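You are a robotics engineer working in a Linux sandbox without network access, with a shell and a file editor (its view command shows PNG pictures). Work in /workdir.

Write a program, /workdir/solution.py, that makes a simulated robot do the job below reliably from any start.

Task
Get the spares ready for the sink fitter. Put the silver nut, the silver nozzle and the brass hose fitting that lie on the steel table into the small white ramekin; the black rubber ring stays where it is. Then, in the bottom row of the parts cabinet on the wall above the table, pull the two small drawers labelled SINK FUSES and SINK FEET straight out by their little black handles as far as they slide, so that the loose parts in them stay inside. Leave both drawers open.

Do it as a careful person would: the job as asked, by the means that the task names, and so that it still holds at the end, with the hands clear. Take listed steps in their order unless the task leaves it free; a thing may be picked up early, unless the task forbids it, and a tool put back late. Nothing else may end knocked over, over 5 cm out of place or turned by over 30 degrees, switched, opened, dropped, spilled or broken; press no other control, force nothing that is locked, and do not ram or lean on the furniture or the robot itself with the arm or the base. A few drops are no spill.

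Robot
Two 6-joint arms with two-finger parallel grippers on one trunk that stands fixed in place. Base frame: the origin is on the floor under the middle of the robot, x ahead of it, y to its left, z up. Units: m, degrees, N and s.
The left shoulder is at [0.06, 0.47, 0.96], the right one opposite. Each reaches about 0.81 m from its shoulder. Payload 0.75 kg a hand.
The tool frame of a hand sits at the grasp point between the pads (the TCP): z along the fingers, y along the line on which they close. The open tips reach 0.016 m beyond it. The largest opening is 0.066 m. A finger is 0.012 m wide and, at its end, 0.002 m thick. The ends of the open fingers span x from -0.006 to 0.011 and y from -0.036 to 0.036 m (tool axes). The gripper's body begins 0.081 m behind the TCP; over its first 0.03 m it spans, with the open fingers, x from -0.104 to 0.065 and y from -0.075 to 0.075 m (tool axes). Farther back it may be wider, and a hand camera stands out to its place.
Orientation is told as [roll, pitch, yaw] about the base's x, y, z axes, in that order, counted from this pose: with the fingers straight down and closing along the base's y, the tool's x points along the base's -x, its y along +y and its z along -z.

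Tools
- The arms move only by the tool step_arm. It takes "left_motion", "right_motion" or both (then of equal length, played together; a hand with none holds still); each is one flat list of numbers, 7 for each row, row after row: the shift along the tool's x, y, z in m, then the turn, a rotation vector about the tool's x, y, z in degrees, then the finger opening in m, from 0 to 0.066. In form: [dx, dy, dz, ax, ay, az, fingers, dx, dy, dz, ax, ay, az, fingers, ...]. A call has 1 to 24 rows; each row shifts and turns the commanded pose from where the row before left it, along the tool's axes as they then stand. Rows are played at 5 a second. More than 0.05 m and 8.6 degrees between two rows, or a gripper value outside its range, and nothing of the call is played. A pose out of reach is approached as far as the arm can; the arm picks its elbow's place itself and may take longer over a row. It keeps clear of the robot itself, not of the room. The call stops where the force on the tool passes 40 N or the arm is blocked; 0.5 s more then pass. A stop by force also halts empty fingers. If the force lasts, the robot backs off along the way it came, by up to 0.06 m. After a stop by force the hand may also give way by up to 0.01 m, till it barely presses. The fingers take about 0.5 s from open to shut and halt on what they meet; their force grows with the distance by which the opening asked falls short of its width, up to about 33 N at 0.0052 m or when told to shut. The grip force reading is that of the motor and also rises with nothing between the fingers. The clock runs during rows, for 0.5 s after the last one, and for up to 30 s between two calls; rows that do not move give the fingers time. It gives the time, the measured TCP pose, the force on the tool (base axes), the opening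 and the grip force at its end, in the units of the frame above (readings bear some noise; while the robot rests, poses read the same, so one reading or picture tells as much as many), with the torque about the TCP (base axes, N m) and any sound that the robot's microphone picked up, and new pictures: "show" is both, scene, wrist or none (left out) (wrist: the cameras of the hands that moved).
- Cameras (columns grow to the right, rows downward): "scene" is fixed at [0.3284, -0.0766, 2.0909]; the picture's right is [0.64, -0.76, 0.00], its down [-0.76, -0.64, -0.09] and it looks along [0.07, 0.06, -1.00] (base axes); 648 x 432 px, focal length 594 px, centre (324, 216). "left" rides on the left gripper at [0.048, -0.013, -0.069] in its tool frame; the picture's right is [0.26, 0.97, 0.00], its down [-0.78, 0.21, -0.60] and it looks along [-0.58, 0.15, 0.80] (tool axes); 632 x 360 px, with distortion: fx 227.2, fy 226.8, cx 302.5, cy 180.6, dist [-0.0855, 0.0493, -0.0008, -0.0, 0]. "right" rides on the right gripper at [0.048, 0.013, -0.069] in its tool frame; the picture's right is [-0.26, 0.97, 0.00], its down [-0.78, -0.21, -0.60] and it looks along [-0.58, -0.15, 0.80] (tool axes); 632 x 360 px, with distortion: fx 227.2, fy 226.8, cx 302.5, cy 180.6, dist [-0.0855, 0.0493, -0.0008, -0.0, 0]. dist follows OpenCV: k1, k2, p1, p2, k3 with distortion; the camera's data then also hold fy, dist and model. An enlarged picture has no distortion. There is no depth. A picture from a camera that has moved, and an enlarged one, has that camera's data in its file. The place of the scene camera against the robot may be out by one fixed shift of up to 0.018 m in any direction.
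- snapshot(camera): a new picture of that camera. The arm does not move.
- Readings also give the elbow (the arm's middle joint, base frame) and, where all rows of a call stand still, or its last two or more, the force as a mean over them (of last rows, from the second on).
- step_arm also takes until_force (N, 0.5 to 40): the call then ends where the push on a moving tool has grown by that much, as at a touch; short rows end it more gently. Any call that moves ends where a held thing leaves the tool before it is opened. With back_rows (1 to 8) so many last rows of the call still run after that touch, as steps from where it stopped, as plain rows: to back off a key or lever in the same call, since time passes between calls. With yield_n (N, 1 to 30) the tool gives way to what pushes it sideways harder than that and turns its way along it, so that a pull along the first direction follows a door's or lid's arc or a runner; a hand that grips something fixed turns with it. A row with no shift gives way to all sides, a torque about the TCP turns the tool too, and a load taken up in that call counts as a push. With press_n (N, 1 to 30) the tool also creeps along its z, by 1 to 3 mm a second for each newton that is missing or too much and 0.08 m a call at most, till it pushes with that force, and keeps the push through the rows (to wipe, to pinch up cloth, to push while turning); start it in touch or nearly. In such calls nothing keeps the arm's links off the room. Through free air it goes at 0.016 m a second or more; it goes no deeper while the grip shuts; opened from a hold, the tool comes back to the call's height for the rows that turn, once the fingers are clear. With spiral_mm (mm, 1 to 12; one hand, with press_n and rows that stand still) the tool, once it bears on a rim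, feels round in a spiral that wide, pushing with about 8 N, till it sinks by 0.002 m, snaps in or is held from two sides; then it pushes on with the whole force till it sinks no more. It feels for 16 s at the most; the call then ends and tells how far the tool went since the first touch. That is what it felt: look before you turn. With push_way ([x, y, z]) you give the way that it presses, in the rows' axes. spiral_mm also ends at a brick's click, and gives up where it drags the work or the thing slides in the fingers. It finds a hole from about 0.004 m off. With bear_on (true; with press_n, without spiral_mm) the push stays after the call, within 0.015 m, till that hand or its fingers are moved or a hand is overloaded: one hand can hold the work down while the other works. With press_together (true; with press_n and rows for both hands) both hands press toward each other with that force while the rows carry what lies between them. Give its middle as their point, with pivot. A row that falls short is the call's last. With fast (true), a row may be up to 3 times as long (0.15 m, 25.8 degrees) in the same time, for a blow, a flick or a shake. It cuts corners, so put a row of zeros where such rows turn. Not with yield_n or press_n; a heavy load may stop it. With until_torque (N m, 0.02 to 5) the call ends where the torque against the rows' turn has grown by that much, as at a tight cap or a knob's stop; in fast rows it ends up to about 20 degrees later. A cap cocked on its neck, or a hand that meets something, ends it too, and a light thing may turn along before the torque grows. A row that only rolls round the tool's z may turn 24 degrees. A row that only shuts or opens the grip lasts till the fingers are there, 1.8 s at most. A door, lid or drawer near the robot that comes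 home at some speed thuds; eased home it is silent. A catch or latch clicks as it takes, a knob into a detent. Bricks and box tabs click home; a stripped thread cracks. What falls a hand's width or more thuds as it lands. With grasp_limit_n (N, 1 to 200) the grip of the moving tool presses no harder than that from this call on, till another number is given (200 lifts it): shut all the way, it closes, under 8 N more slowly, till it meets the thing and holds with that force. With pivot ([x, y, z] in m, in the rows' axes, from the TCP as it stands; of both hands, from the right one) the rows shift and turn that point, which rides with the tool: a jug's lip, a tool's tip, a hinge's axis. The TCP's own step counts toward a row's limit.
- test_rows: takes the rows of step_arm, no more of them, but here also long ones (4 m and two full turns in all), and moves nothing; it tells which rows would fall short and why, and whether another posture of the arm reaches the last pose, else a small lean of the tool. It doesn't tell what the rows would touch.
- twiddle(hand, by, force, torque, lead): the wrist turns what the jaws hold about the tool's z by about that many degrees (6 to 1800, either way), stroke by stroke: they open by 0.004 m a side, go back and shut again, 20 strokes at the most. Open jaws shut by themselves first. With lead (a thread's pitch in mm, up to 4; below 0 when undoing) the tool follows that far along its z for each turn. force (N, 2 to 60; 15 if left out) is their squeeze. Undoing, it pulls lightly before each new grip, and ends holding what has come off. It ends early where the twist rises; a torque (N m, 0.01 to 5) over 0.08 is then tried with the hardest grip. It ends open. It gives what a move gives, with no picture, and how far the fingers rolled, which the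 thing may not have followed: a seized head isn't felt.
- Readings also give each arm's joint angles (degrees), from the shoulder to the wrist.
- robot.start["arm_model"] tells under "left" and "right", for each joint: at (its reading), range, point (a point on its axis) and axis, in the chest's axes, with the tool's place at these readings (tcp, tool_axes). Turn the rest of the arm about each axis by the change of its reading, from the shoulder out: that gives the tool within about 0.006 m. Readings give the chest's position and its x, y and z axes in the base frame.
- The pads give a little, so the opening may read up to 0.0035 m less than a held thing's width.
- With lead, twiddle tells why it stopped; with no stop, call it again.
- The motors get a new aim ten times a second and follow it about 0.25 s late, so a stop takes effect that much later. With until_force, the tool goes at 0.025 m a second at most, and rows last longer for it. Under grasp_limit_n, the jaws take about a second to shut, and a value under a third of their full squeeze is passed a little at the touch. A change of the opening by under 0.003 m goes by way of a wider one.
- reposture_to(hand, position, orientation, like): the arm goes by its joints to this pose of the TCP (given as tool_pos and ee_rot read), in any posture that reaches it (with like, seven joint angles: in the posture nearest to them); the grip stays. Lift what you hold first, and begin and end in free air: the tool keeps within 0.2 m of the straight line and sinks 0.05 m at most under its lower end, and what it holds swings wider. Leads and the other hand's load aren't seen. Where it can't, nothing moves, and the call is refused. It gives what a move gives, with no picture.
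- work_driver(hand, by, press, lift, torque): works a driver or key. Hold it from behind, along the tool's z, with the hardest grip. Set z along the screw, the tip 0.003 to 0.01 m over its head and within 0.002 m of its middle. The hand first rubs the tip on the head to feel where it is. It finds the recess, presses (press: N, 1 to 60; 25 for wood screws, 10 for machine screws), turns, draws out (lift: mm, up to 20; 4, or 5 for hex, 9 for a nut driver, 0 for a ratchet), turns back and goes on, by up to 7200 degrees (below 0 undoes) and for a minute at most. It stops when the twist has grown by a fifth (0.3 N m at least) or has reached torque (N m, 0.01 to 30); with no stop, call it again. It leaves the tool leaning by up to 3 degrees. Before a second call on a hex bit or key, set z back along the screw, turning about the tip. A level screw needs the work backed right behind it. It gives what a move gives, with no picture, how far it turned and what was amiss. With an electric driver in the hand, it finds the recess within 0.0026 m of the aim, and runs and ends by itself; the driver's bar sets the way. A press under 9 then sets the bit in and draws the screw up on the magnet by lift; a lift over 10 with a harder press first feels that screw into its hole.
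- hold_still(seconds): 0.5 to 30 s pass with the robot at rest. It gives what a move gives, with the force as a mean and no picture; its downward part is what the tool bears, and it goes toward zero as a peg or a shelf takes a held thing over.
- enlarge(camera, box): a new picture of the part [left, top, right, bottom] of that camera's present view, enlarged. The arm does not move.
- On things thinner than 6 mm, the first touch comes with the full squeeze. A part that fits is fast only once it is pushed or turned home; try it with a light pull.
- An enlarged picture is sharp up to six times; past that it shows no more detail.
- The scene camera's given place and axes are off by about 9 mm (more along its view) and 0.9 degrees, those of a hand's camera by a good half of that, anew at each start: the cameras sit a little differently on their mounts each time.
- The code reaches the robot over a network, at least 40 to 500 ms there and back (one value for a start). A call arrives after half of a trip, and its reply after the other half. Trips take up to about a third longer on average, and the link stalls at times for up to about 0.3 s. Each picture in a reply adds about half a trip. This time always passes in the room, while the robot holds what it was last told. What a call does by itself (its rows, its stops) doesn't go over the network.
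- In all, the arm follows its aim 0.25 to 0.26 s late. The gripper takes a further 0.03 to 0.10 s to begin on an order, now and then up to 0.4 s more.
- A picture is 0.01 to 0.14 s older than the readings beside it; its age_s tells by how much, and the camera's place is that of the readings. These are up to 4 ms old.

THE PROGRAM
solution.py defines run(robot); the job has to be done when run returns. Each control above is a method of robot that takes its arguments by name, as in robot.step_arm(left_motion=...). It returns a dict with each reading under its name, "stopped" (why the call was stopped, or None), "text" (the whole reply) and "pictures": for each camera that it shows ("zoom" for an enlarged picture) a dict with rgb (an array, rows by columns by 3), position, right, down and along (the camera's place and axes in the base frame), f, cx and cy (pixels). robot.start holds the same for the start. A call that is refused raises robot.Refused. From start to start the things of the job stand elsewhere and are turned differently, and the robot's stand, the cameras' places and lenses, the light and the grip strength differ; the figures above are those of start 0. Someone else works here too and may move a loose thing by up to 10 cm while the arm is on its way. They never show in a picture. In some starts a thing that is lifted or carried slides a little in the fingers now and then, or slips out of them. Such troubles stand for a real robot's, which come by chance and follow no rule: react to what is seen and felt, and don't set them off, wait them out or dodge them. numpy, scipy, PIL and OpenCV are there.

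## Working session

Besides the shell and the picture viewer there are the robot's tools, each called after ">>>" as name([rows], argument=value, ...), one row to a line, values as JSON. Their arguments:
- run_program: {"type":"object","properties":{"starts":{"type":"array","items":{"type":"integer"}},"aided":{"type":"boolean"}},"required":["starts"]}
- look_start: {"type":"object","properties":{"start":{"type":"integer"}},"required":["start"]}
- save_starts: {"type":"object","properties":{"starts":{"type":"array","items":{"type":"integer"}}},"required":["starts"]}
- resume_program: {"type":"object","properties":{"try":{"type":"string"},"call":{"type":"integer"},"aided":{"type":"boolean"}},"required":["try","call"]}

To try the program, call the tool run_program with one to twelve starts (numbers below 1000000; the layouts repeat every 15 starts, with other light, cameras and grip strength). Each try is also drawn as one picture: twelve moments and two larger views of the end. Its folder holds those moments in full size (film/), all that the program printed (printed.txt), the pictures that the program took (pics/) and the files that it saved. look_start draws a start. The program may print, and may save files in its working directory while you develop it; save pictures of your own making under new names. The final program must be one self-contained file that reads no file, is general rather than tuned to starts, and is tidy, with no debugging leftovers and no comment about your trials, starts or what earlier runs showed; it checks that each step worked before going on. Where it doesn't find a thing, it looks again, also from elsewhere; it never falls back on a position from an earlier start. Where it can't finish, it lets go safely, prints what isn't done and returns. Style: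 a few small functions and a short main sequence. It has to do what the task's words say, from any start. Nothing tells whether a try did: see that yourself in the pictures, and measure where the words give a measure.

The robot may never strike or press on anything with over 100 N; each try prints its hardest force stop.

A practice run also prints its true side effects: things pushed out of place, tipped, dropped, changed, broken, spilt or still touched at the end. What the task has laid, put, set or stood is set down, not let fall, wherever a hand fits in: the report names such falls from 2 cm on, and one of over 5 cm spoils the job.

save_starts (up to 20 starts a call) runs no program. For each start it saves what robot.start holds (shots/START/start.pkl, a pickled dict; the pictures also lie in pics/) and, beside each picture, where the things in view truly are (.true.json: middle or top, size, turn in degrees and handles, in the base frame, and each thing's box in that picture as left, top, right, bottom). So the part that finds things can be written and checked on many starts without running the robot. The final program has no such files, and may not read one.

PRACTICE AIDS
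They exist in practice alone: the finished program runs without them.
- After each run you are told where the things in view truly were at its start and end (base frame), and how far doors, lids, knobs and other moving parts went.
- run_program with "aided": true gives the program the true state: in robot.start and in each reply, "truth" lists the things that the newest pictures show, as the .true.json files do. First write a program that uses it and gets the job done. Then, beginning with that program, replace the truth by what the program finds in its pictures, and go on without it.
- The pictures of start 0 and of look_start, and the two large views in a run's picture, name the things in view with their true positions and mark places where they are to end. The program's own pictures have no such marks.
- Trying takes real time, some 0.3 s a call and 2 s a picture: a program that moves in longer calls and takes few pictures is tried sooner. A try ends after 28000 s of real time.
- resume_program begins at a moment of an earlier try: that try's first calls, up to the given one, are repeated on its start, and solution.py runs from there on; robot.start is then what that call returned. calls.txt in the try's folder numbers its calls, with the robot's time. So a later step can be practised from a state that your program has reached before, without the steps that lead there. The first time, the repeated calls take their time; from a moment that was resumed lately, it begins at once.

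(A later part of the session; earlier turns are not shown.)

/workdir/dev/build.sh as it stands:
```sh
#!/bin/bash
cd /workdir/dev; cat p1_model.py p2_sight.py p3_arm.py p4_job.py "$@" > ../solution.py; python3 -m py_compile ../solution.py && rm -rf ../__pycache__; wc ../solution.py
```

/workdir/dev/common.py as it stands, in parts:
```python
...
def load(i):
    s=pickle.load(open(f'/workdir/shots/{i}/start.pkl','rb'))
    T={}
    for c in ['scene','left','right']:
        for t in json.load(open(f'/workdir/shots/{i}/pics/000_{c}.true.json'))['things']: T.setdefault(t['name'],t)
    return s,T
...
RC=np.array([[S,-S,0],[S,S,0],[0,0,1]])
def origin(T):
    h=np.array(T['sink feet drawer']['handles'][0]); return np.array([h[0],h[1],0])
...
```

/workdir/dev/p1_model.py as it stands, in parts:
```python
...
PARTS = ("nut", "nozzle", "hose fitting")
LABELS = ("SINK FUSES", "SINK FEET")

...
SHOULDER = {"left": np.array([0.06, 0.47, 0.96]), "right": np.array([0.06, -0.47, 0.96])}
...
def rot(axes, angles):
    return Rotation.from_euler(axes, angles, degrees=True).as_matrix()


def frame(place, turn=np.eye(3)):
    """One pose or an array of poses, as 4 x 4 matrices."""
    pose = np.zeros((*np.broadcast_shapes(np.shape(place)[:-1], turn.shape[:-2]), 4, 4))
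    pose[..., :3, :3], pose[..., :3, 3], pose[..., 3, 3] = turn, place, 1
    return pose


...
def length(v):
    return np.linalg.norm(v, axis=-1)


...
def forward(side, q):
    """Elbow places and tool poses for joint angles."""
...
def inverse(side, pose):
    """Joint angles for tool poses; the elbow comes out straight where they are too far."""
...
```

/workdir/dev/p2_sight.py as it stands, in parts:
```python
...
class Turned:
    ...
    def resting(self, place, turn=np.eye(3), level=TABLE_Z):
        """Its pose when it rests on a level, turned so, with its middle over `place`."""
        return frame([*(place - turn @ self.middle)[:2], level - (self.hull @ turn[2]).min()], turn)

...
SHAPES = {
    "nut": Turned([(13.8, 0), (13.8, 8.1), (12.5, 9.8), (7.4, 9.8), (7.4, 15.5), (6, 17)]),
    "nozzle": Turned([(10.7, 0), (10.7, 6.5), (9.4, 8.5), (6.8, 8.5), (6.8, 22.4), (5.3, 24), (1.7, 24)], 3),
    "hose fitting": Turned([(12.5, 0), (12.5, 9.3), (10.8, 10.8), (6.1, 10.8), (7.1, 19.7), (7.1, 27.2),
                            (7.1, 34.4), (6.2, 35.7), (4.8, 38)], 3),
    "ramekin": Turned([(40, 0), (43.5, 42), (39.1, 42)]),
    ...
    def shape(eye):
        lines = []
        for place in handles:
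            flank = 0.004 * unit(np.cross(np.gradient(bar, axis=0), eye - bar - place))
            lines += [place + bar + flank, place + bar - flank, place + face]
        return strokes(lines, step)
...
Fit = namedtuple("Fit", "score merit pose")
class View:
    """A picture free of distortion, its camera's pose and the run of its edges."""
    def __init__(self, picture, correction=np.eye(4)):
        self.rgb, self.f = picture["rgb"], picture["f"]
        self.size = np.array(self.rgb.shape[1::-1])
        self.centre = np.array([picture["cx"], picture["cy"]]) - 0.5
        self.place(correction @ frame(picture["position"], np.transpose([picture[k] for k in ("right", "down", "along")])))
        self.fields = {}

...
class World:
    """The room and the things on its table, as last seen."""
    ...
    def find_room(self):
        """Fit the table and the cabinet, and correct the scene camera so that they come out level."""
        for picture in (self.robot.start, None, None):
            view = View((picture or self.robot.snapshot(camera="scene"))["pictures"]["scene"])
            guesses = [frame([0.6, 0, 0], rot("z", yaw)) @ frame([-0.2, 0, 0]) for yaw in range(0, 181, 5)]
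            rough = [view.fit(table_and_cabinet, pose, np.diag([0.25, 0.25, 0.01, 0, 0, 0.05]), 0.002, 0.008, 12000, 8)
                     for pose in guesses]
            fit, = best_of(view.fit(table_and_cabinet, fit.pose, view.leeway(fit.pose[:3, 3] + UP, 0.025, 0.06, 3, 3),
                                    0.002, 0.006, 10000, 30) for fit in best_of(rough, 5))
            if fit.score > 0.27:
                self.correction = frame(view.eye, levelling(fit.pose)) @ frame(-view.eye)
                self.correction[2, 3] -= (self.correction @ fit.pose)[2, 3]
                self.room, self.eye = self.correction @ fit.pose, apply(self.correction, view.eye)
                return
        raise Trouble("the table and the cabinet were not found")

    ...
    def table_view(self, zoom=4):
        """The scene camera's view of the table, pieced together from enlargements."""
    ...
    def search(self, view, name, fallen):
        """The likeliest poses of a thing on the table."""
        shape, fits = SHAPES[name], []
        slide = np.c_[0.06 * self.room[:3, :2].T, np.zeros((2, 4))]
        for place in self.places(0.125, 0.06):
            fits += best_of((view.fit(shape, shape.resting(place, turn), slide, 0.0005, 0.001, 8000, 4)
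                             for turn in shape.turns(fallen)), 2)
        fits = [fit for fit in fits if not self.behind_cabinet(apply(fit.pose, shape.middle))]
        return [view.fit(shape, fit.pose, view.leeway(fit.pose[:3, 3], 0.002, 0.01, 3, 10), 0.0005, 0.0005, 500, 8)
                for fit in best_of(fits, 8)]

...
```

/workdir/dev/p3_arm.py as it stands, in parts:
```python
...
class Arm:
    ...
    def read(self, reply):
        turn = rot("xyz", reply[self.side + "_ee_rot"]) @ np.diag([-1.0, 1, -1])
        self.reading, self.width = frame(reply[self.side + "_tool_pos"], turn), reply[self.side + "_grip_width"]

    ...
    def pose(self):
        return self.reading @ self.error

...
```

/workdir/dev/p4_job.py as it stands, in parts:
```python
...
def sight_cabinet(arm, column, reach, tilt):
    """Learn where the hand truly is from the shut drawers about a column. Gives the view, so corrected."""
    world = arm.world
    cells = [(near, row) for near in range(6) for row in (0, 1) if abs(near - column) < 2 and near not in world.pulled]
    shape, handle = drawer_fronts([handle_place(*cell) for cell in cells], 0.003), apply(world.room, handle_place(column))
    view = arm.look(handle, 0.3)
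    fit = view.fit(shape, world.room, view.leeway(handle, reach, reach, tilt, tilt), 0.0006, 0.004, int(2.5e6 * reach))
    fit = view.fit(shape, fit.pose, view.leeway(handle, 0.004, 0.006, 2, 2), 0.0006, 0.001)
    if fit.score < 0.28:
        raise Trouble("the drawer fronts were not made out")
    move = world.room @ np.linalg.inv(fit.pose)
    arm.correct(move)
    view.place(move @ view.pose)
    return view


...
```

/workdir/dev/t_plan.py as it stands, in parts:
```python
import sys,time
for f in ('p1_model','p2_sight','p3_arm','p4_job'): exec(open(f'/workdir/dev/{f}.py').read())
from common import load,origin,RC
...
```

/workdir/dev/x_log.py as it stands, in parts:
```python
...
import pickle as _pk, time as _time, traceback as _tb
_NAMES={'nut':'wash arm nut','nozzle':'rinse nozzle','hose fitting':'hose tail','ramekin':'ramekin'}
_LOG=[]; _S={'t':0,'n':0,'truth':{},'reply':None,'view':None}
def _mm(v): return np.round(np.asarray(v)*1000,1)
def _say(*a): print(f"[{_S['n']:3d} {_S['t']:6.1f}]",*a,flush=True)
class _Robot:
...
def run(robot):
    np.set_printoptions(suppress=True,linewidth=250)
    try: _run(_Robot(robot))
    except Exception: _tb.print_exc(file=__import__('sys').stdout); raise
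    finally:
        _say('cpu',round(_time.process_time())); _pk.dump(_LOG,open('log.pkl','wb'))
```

```bash
cd /workdir/dev; sed -i 's/slide = np.c_\[0.06 \* self.room\[:3, :2\].T, np.zeros((2, 4))\]/slide = np.c_[0.06 * self.room[:3, :2].T, np.zeros((2, 3))]/' p2_sight.py
cat > t_flow.py <<'EOF'
# dry run on a purely kinematic stand-in: catches Python errors and planning dead ends only
import sys,os
os.chdir('/tmp'); sys.path.insert(0,'/workdir/dev')
for f in ('p1_model','p2_sight','p3_arm','p4_job'): exec(compile(open(f'/workdir/dev/{f}.py').read(),f'/workdir/dev/{f}.py','exec'))
from common import load,origin,RC
NAMES={'nut':'wash arm nut','nozzle':'rinse nozzle','hose fitting':'hose tail','ramekin':'ramekin'}
s0,T=load(int(sys.argv[1]))
class Fake:
    class Refused(Exception): pass
    def __init__(s):
        s.start=s0; s.pose={k:frame(s0[k+'_tool_pos'],rot('xyz',s0[k+'_ee_rot'])@np.diag([-1.,1,-1])) for k in SHOULDER}; s.w={k:.066 for k in SHOULDER}; s.t=0
        s.cam={k:np.linalg.inv(s.pose[k])@View(s0['pictures'][k]).pose for k in SHOULDER}
    def rep(s):
        r=dict(stopped=None,text='',time=s.t)
        for k,P in s.pose.items():
            r[k+'_tool_pos']=P[:3,3]; r[k+'_ee_rot']=Rotation.from_matrix(P[:3,:3]@np.diag([-1.,1,-1])).as_euler('xyz',degrees=True); r[k+'_grip_width']=s.w[k]
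        return r
    def step_arm(s,**kw):
        for k in SHOULDER:
            rows=np.reshape(kw.get(k+'_motion',[]),(-1,7)); assert len(rows)<=24
            for r in rows:
                assert length(r[:3])<=.05 and length(r[3:6])<=8.6
                s.pose[k]=s.pose[k]@frame(r[:3],Rotation.from_rotvec(r[3:6],degrees=True).as_matrix()); s.w[k]=max(r[6],.014); s.t+=.2
        s.t+=.7; return s.rep()
    def reposture_to(s,hand,position,orientation,like): s.pose[hand]=frame(position,rot('xyz',orientation)@np.diag([-1.,1,-1])); return s.rep()
    def snapshot(s,camera): return dict(pictures={camera:s0['pictures'][camera]})
    def enlarge(s,camera,box):
        p=dict(s0['pictures'][camera]); H,W=p['rgb'].shape[:2]; assert 0<=box[0]<box[2]<=W and 0<=box[1]<box[3]<=H,box
        k=W/(box[2]-box[0]); p['rgb']=cv2.resize(p['rgb'][box[1]:box[3],box[0]:box[2]],(W,H),interpolation=cv2.INTER_CUBIC); p['f']*=k; p['cx']=(p['cx']-box[0])*k; p['cy']=(p['cy']-box[1])*k
        if camera!='scene':
            C=s.pose[camera]@s.cam[camera]; p.update(position=C[:3,3],right=C[:3,0],down=C[:3,1],along=C[:3,2])
        return dict(pictures=dict(zoom=p))
real=View.fit
def fit(v,shape,pose,leeway,grain,blur,tries=0,rounds=0):
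    real(v,shape,pose,leeway,grain,blur,50,1); return Fit(.6,5+(pose[2,2]>.99),pose)
View.fit=fit; right_colour=lambda *a:True
label_misfit=lambda v,room,h,text:0.2 if (text=='SINK FEET')==(h[0]<.05) else .6
def find_room(w): w.room=frame(origin(T),RC); w.correction=np.eye(4); w.eye=s0['pictures']['scene']['position']; w.first=True
World.find_room=find_room
def survey(w,parts):
    w.table_view()
    if w.first:
        for k,n in NAMES.items():
            if n in T and k not in sys.argv[2:]: w.things[k]=SHAPES[k].resting(np.array(T[n]['centre']))
    w.first=False; return {}
World.survey=survey
exec(compile(open('/workdir/dev/x_log.py').read(),'/workdir/dev/x_log.py','exec'))
run(Fake())
EOF
export OMP_NUM_THREADS=1 OPENBLAS_NUM_THREADS=1; timeout 550 python3 t_flow.py 7 2>&1 | grep -v "sight#\|settle\|fingers" | cut -c1-220 | head -90
```

```text
[  0    0.0] room [ 477. -155.    0.] 45.0
[  1    4.1]  travel right at [ 151.4 -218.8 1055.9] pitch 75 q [ 70. -16. 107.   0.  74.  -0.] miss [-1.  -0.1  4.3] lead [-0.  0. -0.] F None w 0.066 bend 107
[  2    7.6]  travel left at [ 151.4  218.8 1055.9] pitch 75 q [-70. -16. 107.  -0.  74.   0.] miss [-1.1  0.8 -0.1] lead [0. 0. 0.] F None w 0.066 bend 107
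[ 11    7.6] survey#0 cpu 0s  | missing ['nut', 'nozzle', 'hose fitting', 'ramekin', 'ring']
[ 11    7.6] == pick_up left ['nut']
[ 13   12.4]  travel left at [454.4 140.7 995.1] pitch 50 q [-40.  20.  90.  -0.  31.   0.] miss [ 5.1 -0.3 -2.7] lead [0. 0. 0.] F None w 0.046 bend 89
[ 14   12.4]   calibrate#1 left 0.60 mount [ 0. -0. -0.]
[ 16   14.1]  travel left at [500.7 102.1 954.4] pitch 50 q [-40.  33.  78.  -0.  29.   0.] miss [-2.2 -2.6 -4.7] lead [0. 0. 0.] F None w 0.046 bend 78
[ 47   57.7] == put_in_ramekin left []
[ 47   57.7]   release plan fall 0 slot [21.2 -0.6] held [38.5 -0.  42.1] at [683.5 142.  943.7] pitch 40 q [-28.  57.  43.  -2.  30.   2.] error [ 0. -0. -0.] 0.0
[ 48   60.6]  travel left at [ 648.4  161.1 1005.7] pitch 40 q [-27.  45.  54.  -2.  32.   2.] miss [  4.    1.9 -24.9] lead [0. 0. 0.] F None w 0.014 bend 54
[ 50   60.6]   release plan fall 0 slot [21.2 -0.6] held [38.5 -0.  42.1] at [683.5 142.  943.7] pitch 40 q [-28.  57.  43.  -2.  30.   2.] error [ 0. -0. -0.] 0.0
the nut doesn't go into the ramekin
[ 71  100.5] == put_on_table left []
[ 72  102.8]  travel left at [716.5 223.1 978.9] pitch 37 q [-21.  53.  45.   5.  29.  -7.] miss [-1.   0.2 -4.7] lead [0. 0. 0.] F None w 0.014 bend 46
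[ 82  126.2]  travel left at [ 151.4  218.8 1055.9] pitch 75 q [-70. -16. 107.  -0.  74.   0.] miss [-2.4  2.1 -4.9] lead [-0.  0. -0.] F None w 0.023 bend 108
[ 91  126.2] survey#12 cpu 0s  | missing ['nut', 'nozzle', 'hose fitting', 'ramekin', 'ring']
[ 91  126.2] == pick_up left ['nut']
[ 93  132.2]  travel left at [621.2 258.9 985.8] pitch 45 q [-21.  34.  73.  -0.  28.   0.] miss [  6.2   1.5 -11.3] lead [-0.  0. -0.] F None w 0.046 bend 72
[ 94  132.2]   calibrate#13 left 0.60 mount [ 0. -0. -0.]
[ 96  133.9]  travel left at [680.7 236.5 950.4] pitch 45 q [-21.  49.  55.  -0.  32.   0.] miss [-2.9 -3.1 -8.7] lead [-0.  0. -0.] F None w 0.046 bend 55
[133  192.1] == put_in_ramekin left []
[133  192.1]   release plan fall 0 slot [20.5 -0.3] held [46.   0.  45.6] at [684.8 141.3 950.5] pitch 40 q [-28.  57.  42.  -1.  31.   2.] error [ 0.  0. -0.] 0.0
[134  194.8]  travel left at [ 649.6  160.4 1012.5] pitch 40 q [-27.  45.  52.  -1.  33.   2.] miss [-1.2 -0.  -3.8] lead [-0. -0. -0.] F None w 0.014 bend 53
[136  194.8]   release plan fall 0 slot [20.5 -0.3] held [46.   0.  45.6] at [684.8 141.3 950.5] pitch 40 q [-28.  57.  42.  -1.  31.   2.] error [ 0.  0. -0.] 0.0
the nut doesn't go into the ramekin
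[157  234.7] == put_on_table left []
[158  237.0]  travel left at [717.4 222.4 985.8] pitch 37 q [-21.  53.  43.   5.  31.  -5.] miss [ 0.5  4.1 -4.3] lead [-0. -0. -0.] F None w 0.014 bend 44
[168  260.4]  travel left at [ 151.4  218.8 1055.9] pitch 75 q [-70. -16. 107.  -0.  74.   0.] miss [-2.4  2.1 -4.9] lead [-0.  0.  0.] F None w 0.023 bend 108
[177  260.4] survey#24 cpu 0s  | missing ['nut', 'nozzle', 'hose fitting', 'ramekin', 'ring']
[177  260.4] == pick_up left ['nut']
[179  266.4]  travel left at [622.1 262.3 985.8] pitch 45 q [-20.  34.  73.   0.  28.  -0.] miss [  6.2   1.5 -11.3] lead [0. 0. 0.] F None w 0.046 bend 72
[180  266.4]   calibrate#25 left 0.60 mount [ 0. -0. -0.]
[182  268.1]  travel left at [681.8 240.2 950.4] pitch 45 q [-20.  49.  55.   0.  31.  -0.] miss [-2.9 -3.1 -8.7] lead [0. 0. 0.] F None w 0.046 bend 55
[219  326.3] == put_in_ramekin left []
[219  326.3]   release plan fall 0 slot [20.5 -0.3] held [46.   0.  45.6] at [684.8 141.3 950.5] pitch 40 q [-28.  57.  42.  -1.  31.   2.] error [ 0.  0. -0.] 0.0
[220  328.8]  travel left at [ 649.6  160.4 1012.5] pitch 40 q [-27.  45.  52.  -1.  33.   2.] miss [-1.2 -0.  -4.1] lead [-0.  0. -0.] F None w 0.014 bend 53
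[222  328.8]   release plan fall 0 slot [20.5 -0.3] held [46.   0.  45.6] at [684.8 141.3 950.5] pitch 40 q [-28.  57.  42.  -1.  31.   2.] error [ 0.  0. -0.] 0.0
the nut doesn't go into the ramekin
[243  368.7] == put_on_table left []
[244  371.0]  travel left at [717.4 222.4 985.8] pitch 37 q [-21.  53.  43.   5.  31.  -5.] miss [ 0.5  4.1 -4.3] lead [-0.  0.  0.] F None w 0.014 bend 44
[254  394.4]  travel left at [ 151.4  218.8 1055.9] pitch 75 q [-70. -16. 107.  -0.  74.   0.] miss [-2.4  2.1 -4.9] lead [0. 0. 0.] F None w 0.023 bend 108
[263  394.4] survey#36 cpu 0s  | missing ['nut', 'nozzle', 'hose fitting', 'ramekin', 'ring']
[263  394.4] == pick_up left ['nut']
[265  400.4]  travel left at [622.1 262.3 985.8] pitch 45 q [-20.  34.  73.   0.  28.  -0.] miss [  6.2   1.5 -11.3] lead [0. 0. 0.] F None w 0.046 bend 72
[266  400.4]   calibrate#37 left 0.60 mount [ 0. -0. -0.]
[268  402.1]  travel left at [681.8 240.2 950.4] pitch 45 q [-20.  49.  55.   0.  31.  -0.] miss [-2.9 -3.1 -8.7] lead [0. 0. 0.] F None w 0.046 bend 55
[305  460.3] == put_in_ramekin left []
[305  460.3]   release plan fall 0 slot [20.5 -0.3] held [46.   0.  45.6] at [684.8 141.3 950.5] pitch 40 q [-28.  57.  42.  -1.  31.   2.] error [ 0.  0. -0.] 0.0
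[306  462.8]  travel left at [ 649.6  160.4 1012.5] pitch 40 q [-27.  45.  52.  -1.  33.   2.] miss [-1.2 -0.  -4.1] lead [0. 0. 0.] F None w 0.014 bend 53
[308  462.8]   release plan fall 0 slot [20.5 -0.3] held [46.   0.  45.6] at [684.8 141.3 950.5] pitch 40 q [-28.  57.  42.  -1.  31.   2.] error [ 0.  0. -0.] 0.0
the nut doesn't go into the ramekin
[329  502.7] == put_on_table left []
[330  505.0]  travel left at [717.4 222.4 985.8] pitch 37 q [-21.  53.  43.   5.  31.  -5.] miss [ 0.5  4.1 -4.3] lead [ 0. -0.  0.] F None w 0.014 bend 44
[340  528.4]  travel left at [ 151.4  218.8 1055.9] pitch 75 q [-70. -16. 107.  -0.  74.   0.] miss [-2.4  2.1 -4.9] lead [ 0. -0.  0.] F None w 0.023 bend 108
[349  528.4] survey#48 cpu 0s  | missing ['nut', 'nozzle', 'hose fitting', 'ramekin', 'ring']
[349  528.4] == pick_up left ['nut']
[351  534.4]  travel left at [622.1 262.3 985.8] pitch 45 q [-20.  34.  73.   0.  28.  -0.] miss [  6.2   1.5 -11.3] lead [ 0. -0.  0.] F None w 0.046 bend 72
[352  534.4]   calibrate#49 left 0.60 mount [ 0. -0. -0.]
[354  536.1]  travel left at [681.8 240.2 950.4] pitch 45 q [-20.  49.  55.   0.  31.  -0.] miss [-2.9 -3.1 -8.7] lead [ 0. -0.  0.] F None w 0.046 bend 55
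[391  594.3] == put_in_ramekin left []
[391  594.3]   release plan fall -0 slot [20.5 -0.3] held [46.   0.  45.6] at [684.8 141.3 950.5] pitch 40 q [-28.  57.  42.  -1.  31.   2.] error [ 0.  0. -0.] 0.0
[392  596.8]  travel left at [ 649.6  160.4 1012.5] pitch 40 q [-27.  45.  52.  -1.  33.   2.] miss [-1.2 -0.  -4.1] lead [ 0. -0.  0.] F None w 0.014 bend 53
[394  596.8]   release plan fall 0 slot [20.5 -0.3] held [46.   0.  45.6] at [684.8 141.3 950.5] pitch 40 q [-28.  57.  42.  -1.  31.   2.] error [ 0.  0. -0.] 0.0
the nut doesn't go into the ramekin
[415  636.7] == put_on_table left []
[416  639.0]  travel left at [717.4 222.4 985.8] pitch 37 q [-21.  53.  43.   5.  31.  -5.] miss [ 0.5  4.1 -4.3] lead [0. 0. 0.] F None w 0.014 bend 44
[426  662.4]  travel left at [ 151.4  218.8 1055.9] pitch 75 q [-70. -16. 107.  -0.  74.   0.] miss [-2.4  2.1 -4.9] lead [ 0. -0. -0.] F None w 0.023 bend 108
[435  662.4] survey#60 cpu 0s  | missing ['nut', 'nozzle', 'hose fitting', 'ramekin', 'ring']
[435  662.4] == pick_up left ['nozzle']
[437  667.0]  travel left at [401.4  48.5 998.1] pitch 50 q [-51.  25.  82.   0.  33.  -0.] miss [ 6.3 -2.6 -9.9] lead [ 0. -0.  0.] F None w 0.046 bend 82
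[438  667.0]   calibrate#61 left 0.60 mount [ 0. -0. -0.]
[440  668.7]  travel left at [439.4   1.6 957.4] pitch 50 q [-51.  38.  70.   0.  32.  -0.] miss [-2.8 -2.2 -5.5] lead [ 0. -0.  0.] F None w 0.046 bend 70
[477  725.5] == put_in_ramekin left []
[477  725.5]   release plan fall 0 slot [21.6 -4.9] held [41.7  0.  46.5] at [682.9 138.3 948.5] pitch 40 q [-28.  57.  42.  -1.  31.   1.] error [ 0. -0. -0.] 0.0
[478  729.6]  travel left at [ 647.8  157.4 1010.5] pitch 40 q [-28.  45.  53.  -1.  33.   1.] miss [  4.2   1.6 -26.2] lead [ 0. -0.  0.] F None w 0.014 bend 53
[480  729.6]   release plan fall 0 slot [21.6 -4.9] held [41.7  0.  46.5] at [682.9 138.3 948.5] pitch 40 q [-28.  57.  42.  -1.  31.   1.] error [ 0. -0. -0.] 0.0
the nozzle doesn't go into the ramekin
[501  769.7] == put_on_table left []
[502  772.0]  travel left at [632.2  58.1 983.5] pitch 37 q [-35.  54.  42.  -5.  31.   6.] miss [ -3.4  -3.3 -36.7] lead [ 0. -0.  0.] F None w 0.014 bend 43
[512  794.6]  travel left at [ 151.4  218.8 1055.9] pitch 75 q [-70. -16. 107.  -0.  74.   0.] miss [-1.   2.6 -4.9] lead [ 0. -0. -0.] F None w 0.023 bend 108
[521  794.6] survey#72 cpu 0s  | missing ['nut', 'nozzle', 'hose fitting', 'ramekin', 'ring']
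[521  794.6] == pick_up left ['nozzle']
[523  800.0]  travel left at [544.1 116.9 988.8] pitch 45 q [-36.  34.  73.   0.  29.   0.] miss [  6.5  -0.3 -11.3] lead [ 0. -0.  0.] F None w 0.046 bend 72
[524  800.0]   calibrate#73 left 0.60 mount [ 0. -0. -0.]
[526  801.7]  travel left at [595.5  79.4 953.4] pitch 45 q [-36.  49.  54.   0.  32.   0.] miss [-3.6 -2.2 -8.7] lead [ 0. -0.  0.] F None w 0.046 bend 54
[563  859.7] == put_in_ramekin left []
[563  859.7]   release plan fall 0 slot [20.7 -0.4] held [48.   0.  47.8] at [684.7 141.4 953.2] pitch 40 q [-28.  57.  42.  -1.  31.   2.] error [ 0. -0. -0.] 0.0
[564  862.4]  travel left at [ 649.5  160.5 1015.2] pitch 40 q [-27.  45.  52.  -1.  33.   2.] miss [ 0.4  3.5 -0.8] lead [ 0. -0.  0.] F None w 0.014 bend 53
[566  862.4]   release plan fall 0 slot [20.7 -0.4] held [48.   0.  47.8] at [684.7 141.4 953.2] pitch 40 q [-28.  57.  42.  -1.  31.   2.] error [ 0. -0. -0.] 0.0
```

```bash
cd /workdir/dev; python3 - <<'EOF'
s=open('t_flow.py').read()
s=s.replace("s.w={k:.066 for k in SHOULDER}; s.t=0","s.w={k:.066 for k in SHOULDER}; s.t=0; s.aim=dict(s.pose)")
s=s.replace("s.pose[k]=s.pose[k]@frame(r[:3],Rotation.from_rotvec(r[3:6],degrees=True).as_matrix()); s.w[k]=max(r[6],.014); s.t+=.2",
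"""s.aim[k]=s.aim[k]@frame(r[:3],Rotation.from_rotvec(r[3:6],degrees=True).as_matrix()); s.w[k]=max(r[6],.014); s.t+=.2
                c,q=inverse(k,s.aim[k]),inverse(k,s.pose[k]); b=float(os.environ.get('K',1.1))*np.radians([0.17,1.85*length((s.pose[k][:3,3]-SHOULDER[k])[:2]),0.4,0.2,0.3,0.3])
                s.pose[k]=forward(k,np.clip(q,c-b,c+b))[1]""")
s=s.replace("s.pose[hand]=frame(","s.aim[hand]=s.pose[hand]=frame(")
open('t_flow.py','w').write(s)
EOF
export OMP_NUM_THREADS=1 OPENBLAS_NUM_THREADS=1; timeout 550 python3 t_flow.py 7 2>&1 | grep -v "sight#\|settle\|fingers\|travel" | cut -c1-200 | head -60
```

```text
[  0    0.0] room [ 477. -155.    0.] 45.0
[ 11    7.6] survey#0 cpu 0s  | missing ['nut', 'nozzle', 'hose fitting', 'ramekin', 'ring']
[ 11    7.6] == pick_up left ['nut']
[ 14   12.4]   calibrate#1 left 0.60 mount [-0.  0.  0.]
[ 23   21.1] == put_in_ramekin left []
[ 23   21.1]   release plan fall 7 slot [17.3 -8.7] held [16.4  0.  23.2] at [680.  133.7 921.6] pitch 40 q [-28.  58.  45.  -0.  26.   0.] error [ 0. -0. -0.] 0.0
[ 26   24.0]   release plan fall 7 slot [17.3 -8.7] held [16.4  0.  23.2] at [680.  133.7 921.6] pitch 40 q [-28.  58.  45.  -0.  26.   0.] error [ 0. -0. -0.] 0.0
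[ 46   43.4] survey#11 cpu 0s  | missing ['nozzle', 'hose fitting', 'ramekin', 'ring']
[ 46   43.4] == pick_up left ['nozzle']
[ 49   48.0]   calibrate#12 left 0.60 mount [-0.  0.  0.]
[ 58   56.7] == put_in_ramekin left []
[ 58   56.7]   release plan fall 13 slot [9.9 7. ] held [18.3 -0.  25.5] at [672.1 149.7 930.1] pitch 40 q [-27.  54.  51.  -2.  25.   3.] error [ 0. -0. -0.] 0.0
[ 61   60.8]   release plan fall 13 slot [9.9 7. ] held [18.3 -0.  25.5] at [672.1 149.7 930.1] pitch 40 q [-27.  54.  51.  -2.  25.   3.] error [ 0. -0. -0.] 0.0
[ 82   81.1] survey#22 cpu 0s  | missing ['hose fitting', 'ramekin', 'ring']
[ 82   81.1] == pick_up right ['hose fitting']
[ 85   86.5]   calibrate#23 right 0.60 mount [ 0. -0.  0.]
[ 94   96.0] == put_on_table right []
[109  111.0] survey#28 cpu 0s  | missing ['hose fitting', 'ramekin', 'ring']
[109  111.0] == pick_up left ['hose fitting']
[112  116.2]   calibrate#29 left 0.60 mount [-0.  0.  0.]
[121  124.9] == put_in_ramekin left []
[121  124.9]   release plan fall 3 slot [-15.9  -4.1] held [26.5  0.  35.5] at [651.2 136.5 932. ] pitch 50 q [-27.  57.  42. -11.  43.  16.] error [ 0. -0. -0.] 0.0
[124  127.8]   release plan fall 3 slot [-15.9  -4.1] held [26.5 -0.  35.5] at [651.2 136.5 932. ] pitch 50 q [-27.  57.  42. -11.  43.  16.] error [ 0. -0. -0.] 0.0
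[144  147.0] survey#39 cpu 0s  | missing ['ramekin', 'ring']
[144  147.0] == read_labels right []
[148  153.2]   cabinet#40 col 0 score 0.60 moved(room) [-0.  0.  0.] deg 0.0
[148  153.2]   label SINK FUSES 0.60
[148  153.2]   label SINK FEET 0.20
[150  155.5]   cabinet#41 col 1 score 0.60 moved(room) [0. 0. 0.] deg 0.0
[150  155.5]   label SINK FUSES 0.20
[150  155.5]   label SINK FEET 0.60
[150  155.5] == pull_drawer right [1]
[153  158.1]   cabinet#42 col 1 score 0.60 moved(room) [-0.  0.  0.] deg 0.0
[156  161.9]   cabinet#43 col 1 score 0.60 moved(room) [0. 0. 0.] deg 0.0
[158  163.8]   cabinet#44 col 1 score 0.60 moved(room) [ 0. -0.  0.] deg 0.0
[172  186.7]   cabinet#45 col 1 score 0.60 moved(room) [ 0. -0.  0.] deg 0.0
[172  186.7]   drawer#46 col 1 felt 0.16945068694130969 seen 0.0000 score 0.60 [0.6 0.6 0.6 0.6 0.6 0.6 0.6 0.6 0.6 0.6]
[172  186.7] == pull_drawer right [1]
[175  189.9]   cabinet#47 col 1 score 0.60 moved(room) [-0.  0.  0.] deg 0.0
[177  192.4]   cabinet#48 col 1 score 0.60 moved(room) [ 0. -0.  0.] deg 0.0
[180  195.6]   cabinet#49 col 1 score 0.60 moved(room) [0. 0. 0.] deg 0.0
[193  217.2]   cabinet#50 col 1 score 0.60 moved(room) [ 0. -0.  0.] deg 0.0
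[193  217.2]   drawer#51 col 1 felt 0.16935243212311699 seen 0.0000 score 0.60 [0.6 0.6 0.6 0.6 0.6 0.6 0.6 0.6 0.6 0.6]
[193  217.2] == pull_drawer right [1]
[196  220.6]   cabinet#52 col 1 score 0.60 moved(room) [ 0. -0.  0.] deg 0.0
[198  223.1]   cabinet#53 col 1 score 0.60 moved(room) [ 0. -0.  0.] deg 0.0
[201  226.3]   cabinet#54 col 1 score 0.60 moved(room) [-0.  0.  0.] deg 0.0
[214  247.9]   cabinet#55 col 1 score 0.60 moved(room) [-0.  0.  0.] deg 0.0
[214  247.9]   drawer#56 col 1 felt 0.16935251743047264 seen 0.0000 score 0.60 [0.6 0.6 0.6 0.6 0.6 0.6 0.6 0.6 0.6 0.6]
[214  247.9] == pull_drawer right [0]
[217  252.1]   cabinet#57 col 0 score 0.60 moved(room) [ 0. -0.  0.] deg 0.0
[219  254.6]   cabinet#58 col 0 score 0.60 moved(room) [-0.  0.  0.] deg 0.0
[221  256.5]   cabinet#59 col 0 score 0.60 moved(room) [-0.  0.  0.] deg 0.0
Traceback (most recent call last):
  File "/workdir/dev/x_log.py", line 72, in _cab
    try: return old(arm,column,reach,tilt)
                ~~~^^^^^^^^^^^^^^^^^^^^^^^
  File "/workdir/dev/p4_job.py", line 300, in sight_cabinet
    fit = view.fit(shape, world.room, view.leeway(handle, reach, reach, tilt, tilt), 0.0006, 0.004, int(2.5e6 * reach))
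  File "/workdir/dev/x_log.py", line 33, in new
```

```bash
cd /workdir/dev; python3 - <<'EOF'
s=open('p4_job.py').read()
s=s.replace("if abs(near - column) < 2 and near not in world.pulled]","if abs(near - column) < 2 and (row or near not in world.pulled)]")
open('p4_job.py','w').write(s)
s=open('x_log.py').read()
s=s.replace("    except Exception: _tb.print_exc(file=__import__('sys').stdout); raise\n","")
s=s.replace("def _say(*a): print(f\"[{_S['n']:3d} {_S['t']:6.1f}]\",*a,flush=True)","_OUT=open('trace.txt','w'); _print=print\ndef _say(*a): _print(f\"[{_S['n']:3d} {_S['t']:6.1f}]\",*a,flush=True,file=_OUT)\ndef print(*a): _print(*a); _say('PRINT',*a)")
open('x_log.py','w').write(s)
EOF
./build.sh x_log.py
```

```text
 1131  6615 57041 ../solution.py
```

>>> run_program(starts=[106,113,101], aided=true)

```text
start 106: the program ran to its end; ended at 227 s after 157 calls; force stops 0; side effects: none; picture: runs/010_start106/film.png
truly, at the start (base frame, m): wash arm nut middle [0.386, -0.024, 0.888], turned 113.0 degrees; ramekin middle [0.524, 0.064, 0.901], turned 97.0 degrees; rinse nozzle middle [0.46, -0.185, 0.892], turned -100.0 degrees; hose tail middle [0.544, -0.122, 0.899], turned 106.0 degrees; sink fuses drawer middle [0.618, -0.148, 1.223], slid to -0.0 (shut 0.0, open 0.13); sink feet drawer middle [0.544, -0.222, 1.223], slid to -0.0 (shut 0.0, open 0.13); measuring jug middle [0.408, 0.691, 0.945], turned 45.0 degrees; sponge middle [0.53, 0.629, 0.896]
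truly, at the end (base frame, m): wash arm nut middle [0.569, 0.049, 0.894], turned 143.0 degrees; ramekin middle [0.552, 0.05, 0.901], turned 95.0 degrees; rinse nozzle middle [0.558, 0.072, 0.902], turned -76.0 degrees; hose tail middle [0.54, 0.044, 0.909], turned 175.0 degrees; sink fuses drawer middle [0.618, -0.148, 1.223], slid to -0.0 (shut 0.0, open 0.13); sink feet drawer middle [0.544, -0.222, 1.223], slid to -0.0 (shut 0.0, open 0.13); sink tails drawer middle [0.692, -0.074, 1.223], slid to 0.0 (shut 0.0, open 0.13); drain seal middle [0.699, 0.078, 0.883], turned 45.0 degrees; sink seals drawer middle [0.767, 0.001, 1.223], slid to 0.0 (shut 0.0, open 0.13); glass tails drawer middle [0.692, -0.074, 1.308], slid to 0.0 (shut 0.0, open 0.13); glass fuses drawer middle [0.618, -0.148, 1.308], slid to -0.0 (shut 0.0, open 0.13); glass seals drawer middle [0.767, 0.001, 1.308], slid to 0.0 (shut 0.0, open 0.13); sink nuts drawer middle [0.841, 0.075, 1.223], slid to -0.0 (shut 0.0, open 0.13); glass feet drawer middle [0.544, -0.222, 1.308], slid to 0.0 (shut 0.0, open 0.13); pot tails drawer middle [0.692, -0.074, 1.393], slid to 0.0 (shut 0.0, open 0.13); glass nuts drawer middle [0.841, 0.075, 1.308], slid to -0.0 (shut 0.0, open 0.13)
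truly, parts that move: sink fuses drawer slides from 0 (shut) to 130 (open) mm: -0 at the start, -0 to -0 on the way, -0 at the end; sink feet drawer slides from 0 (shut) to 130 (open) mm: -0 at the start, -0 to -0 on the way, -0 at the end; sink tails drawer slides from 0 (shut) to 130 (open) mm: 0 at the start, 0 to 0 on the way, 0 at the end; glass feet drawer slides from 0 (shut) to 130 (open) mm: 0 at the start, 0 to 0 on the way, 0 at the end; glass fuses drawer slides from 0 (shut) to 130 (open) mm: -0 at the start, -0 to -0 on the way, -0 at the end; glass tails drawer slides from 0 (shut) to 130 (open) mm: 0 at the start, 0 to 0 on the way, 0 at the end; sink seals drawer slides from 0 (shut) to 130 (open) mm: 0 at the start, 0 to 0 on the way, 0 at the end; sink nuts drawer slides from 0 (shut) to 130 (open) mm: -0 at the start, -0 to -0 on the way, -0 at the end
the drawer fronts were not made out
Not done: SINK FUSES is not fully open; SINK FEET is not fully open

start 113: the program ran to its end; ended at 604 s after 317 calls; force stops 1, the hardest at 40 N; side effects: tail is still touched; picture: runs/010_start113/film.png
truly, at the start (base frame, m): wash arm nut middle [0.545, -0.151, 0.888], turned 67.0 degrees; ramekin middle [0.578, -0.052, 0.901], turned 175.0 degrees; rinse nozzle middle [0.49, 0.049, 0.892], turned 18.0 degrees; hose tail middle [0.444, -0.061, 0.899], turned -34.0 degrees; sink fuses drawer middle [0.618, -0.148, 1.223], slid to -0.0 (shut 0.0, open 0.13); sink feet drawer middle [0.544, -0.222, 1.223], slid to -0.0 (shut 0.0, open 0.13); measuring jug middle [0.408, 0.691, 0.945], turned 45.0 degrees; sponge middle [0.53, 0.629, 0.896]; can crusher ram middle [0.349, -0.448, 1.201], slid to 0.0 (shut 0.0,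 open 0.112)
truly, at the end (base frame, m): ramekin middle [0.575, -0.054, 0.901], turned 167.0 degrees; hose tail middle [0.154, 0.216, 1.053], turned -50.0 degrees; sink fuses drawer middle [0.526, -0.056, 1.223], slid to 0.13 (shut 0.0, open 0.13); sink feet drawer middle [0.469, -0.147, 1.223], slid to 0.1061 (shut 0.0, open 0.13); can crusher ram middle [0.349, -0.448, 1.201], slid to 0.0 (shut 0.0, open 0.112); levelling foot middle [0.454, -0.118, 1.23], turned 59.0 degrees; cartridge fuse middle [0.511, -0.028, 1.227], turned -170.0 degrees
truly, parts that move: sink fuses drawer slides from 0 (shut) to 130 (open) mm: -0 at the start, -0 to 130 on the way, 130 at the end; sink feet drawer slides from 0 (shut) to 130 (open) mm: -0 at the start, -0 to 130 on the way, 106.1 at the end; can crusher ram slides from 0 (shut) to 112 (open) mm: 0 at the start, 0 to 0 on the way, 0 at the end; glass feet drawer slides from 0 (shut) to 130 (open) mm: 0 at the start, 0 to 0 on the way, 0 at the end; sink tails drawer slides from 0 (shut) to 130 (open) mm: 0 at the start, 0 to 0 on the way, 0 at the end; glass fuses drawer slides from 0 (shut) to 130 (open) mm: -0 at the start, -0 to -0 on the way, -0 at the end; pot feet drawer slides from 0 (shut) to 130 (open) mm: -0 at the start, -0 to -0 on the way, -0 at the end; glass tails drawer slides from 0 (shut) to 130 (open) mm: 0 at the start, 0 to 0 on the way, 0 at the end
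the fingers missed the nut
the left arm can't reach into the ramekin
the hose fitting is no longer where it was
the hose fitting is no longer where it was
the hose fitting is no longer where it was
the hose fitting is no longer where it was
the drawer fronts were not made out
the drawer fronts were not made out
Not done: the hose fitting is not in the ramekin; SINK FEET is not fully open

start 101: the program ran to its end; ended at 291 s after 169 calls; force stops 1, the hardest at 40 N; side effects: none; picture: runs/010_start101/film.png
truly, at the start (base frame, m): wash arm nut middle [0.445, -0.163, 0.888], turned 114.0 degrees; ramekin middle [0.66, -0.045, 0.901], turned -179.0 degrees; rinse nozzle middle [0.54, -0.021, 0.892], turned -13.0 degrees; hose tail middle [0.503, 0.038, 0.899], turned -9.0 degrees; sink fuses drawer middle [0.653, -0.183, 1.223], slid to -0.0 (shut 0.0, open 0.13); sink feet drawer middle [0.579, -0.257, 1.223], slid to -0.0 (shut 0.0, open 0.13); glass feet drawer middle [0.579, -0.257, 1.308], slid to 0.0 (shut 0.0, open 0.13); measuring jug middle [0.443, 0.655, 0.945], turned 45.0 degrees; glass fuses drawer middle [0.653, -0.183, 1.308], slid to -0.0 (shut 0.0, open 0.13); pot feet drawer middle [0.579, -0.257, 1.393], slid to -0.0 (shut 0.0, open 0.13); sponge middle [0.566, 0.594, 0.896]; sink tails drawer middle [0.728, -0.109, 1.223], slid to 0.0 (shut 0.0, open 0.13); pot fuses drawer middle [0.653, -0.183, 1.393], slid to -0.0 (shut 0.0, open 0.13); glass tails drawer middle [0.728, -0.109, 1.308], slid to 0.0 (shut 0.0, open 0.13)
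truly, at the end (base frame, m): wash arm nut middle [0.667, -0.034, 0.894], turned 105.0 degrees; ramekin middle [0.662, -0.045, 0.901], turned -179.0 degrees; rinse nozzle middle [0.678, -0.059, 0.9], turned -10.0 degrees; hose tail middle [0.644, -0.058, 0.908], turned -33.0 degrees; sink fuses drawer middle [0.562, -0.091, 1.223], slid to 0.13 (shut 0.0, open 0.13); sink feet drawer middle [0.579, -0.257, 1.223], slid to -0.0 (shut 0.0, open 0.13); can crusher ram middle [0.384, -0.483, 1.201], slid to 0.0 (shut 0.0, open 0.112)
truly, parts that move: sink fuses drawer slides from 0 (shut) to 130 (open) mm: -0 at the start, -0 to 130 on the way, 130 at the end; sink feet drawer slides from 0 (shut) to 130 (open) mm: -0 at the start, -0 to -0 on the way, -0 at the end; glass feet drawer slides from 0 (shut) to 130 (open) mm: 0 at the start, 0 to 0 on the way, 0 at the end; glass fuses drawer slides from 0 (shut) to 130 (open) mm: -0 at the start, -0 to -0 on the way, -0 at the end; pot feet drawer slides from 0 (shut) to 130 (open) mm: -0 at the start, -0 to -0 on the way, -0 at the end; sink tails drawer slides from 0 (shut) to 130 (open) mm: 0 at the start, 0 to 0 on the way, 0 at the end; pot fuses drawer slides from 0 (shut) to 130 (open) mm: -0 at the start, -0 to -0 on the way, -0 at the end; glass tails drawer slides from 0 (shut) to 130 (open) mm: 0 at the start, 0 to 0 on the way, 0 at the end
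Not done: SINK FEET is not fully open
```

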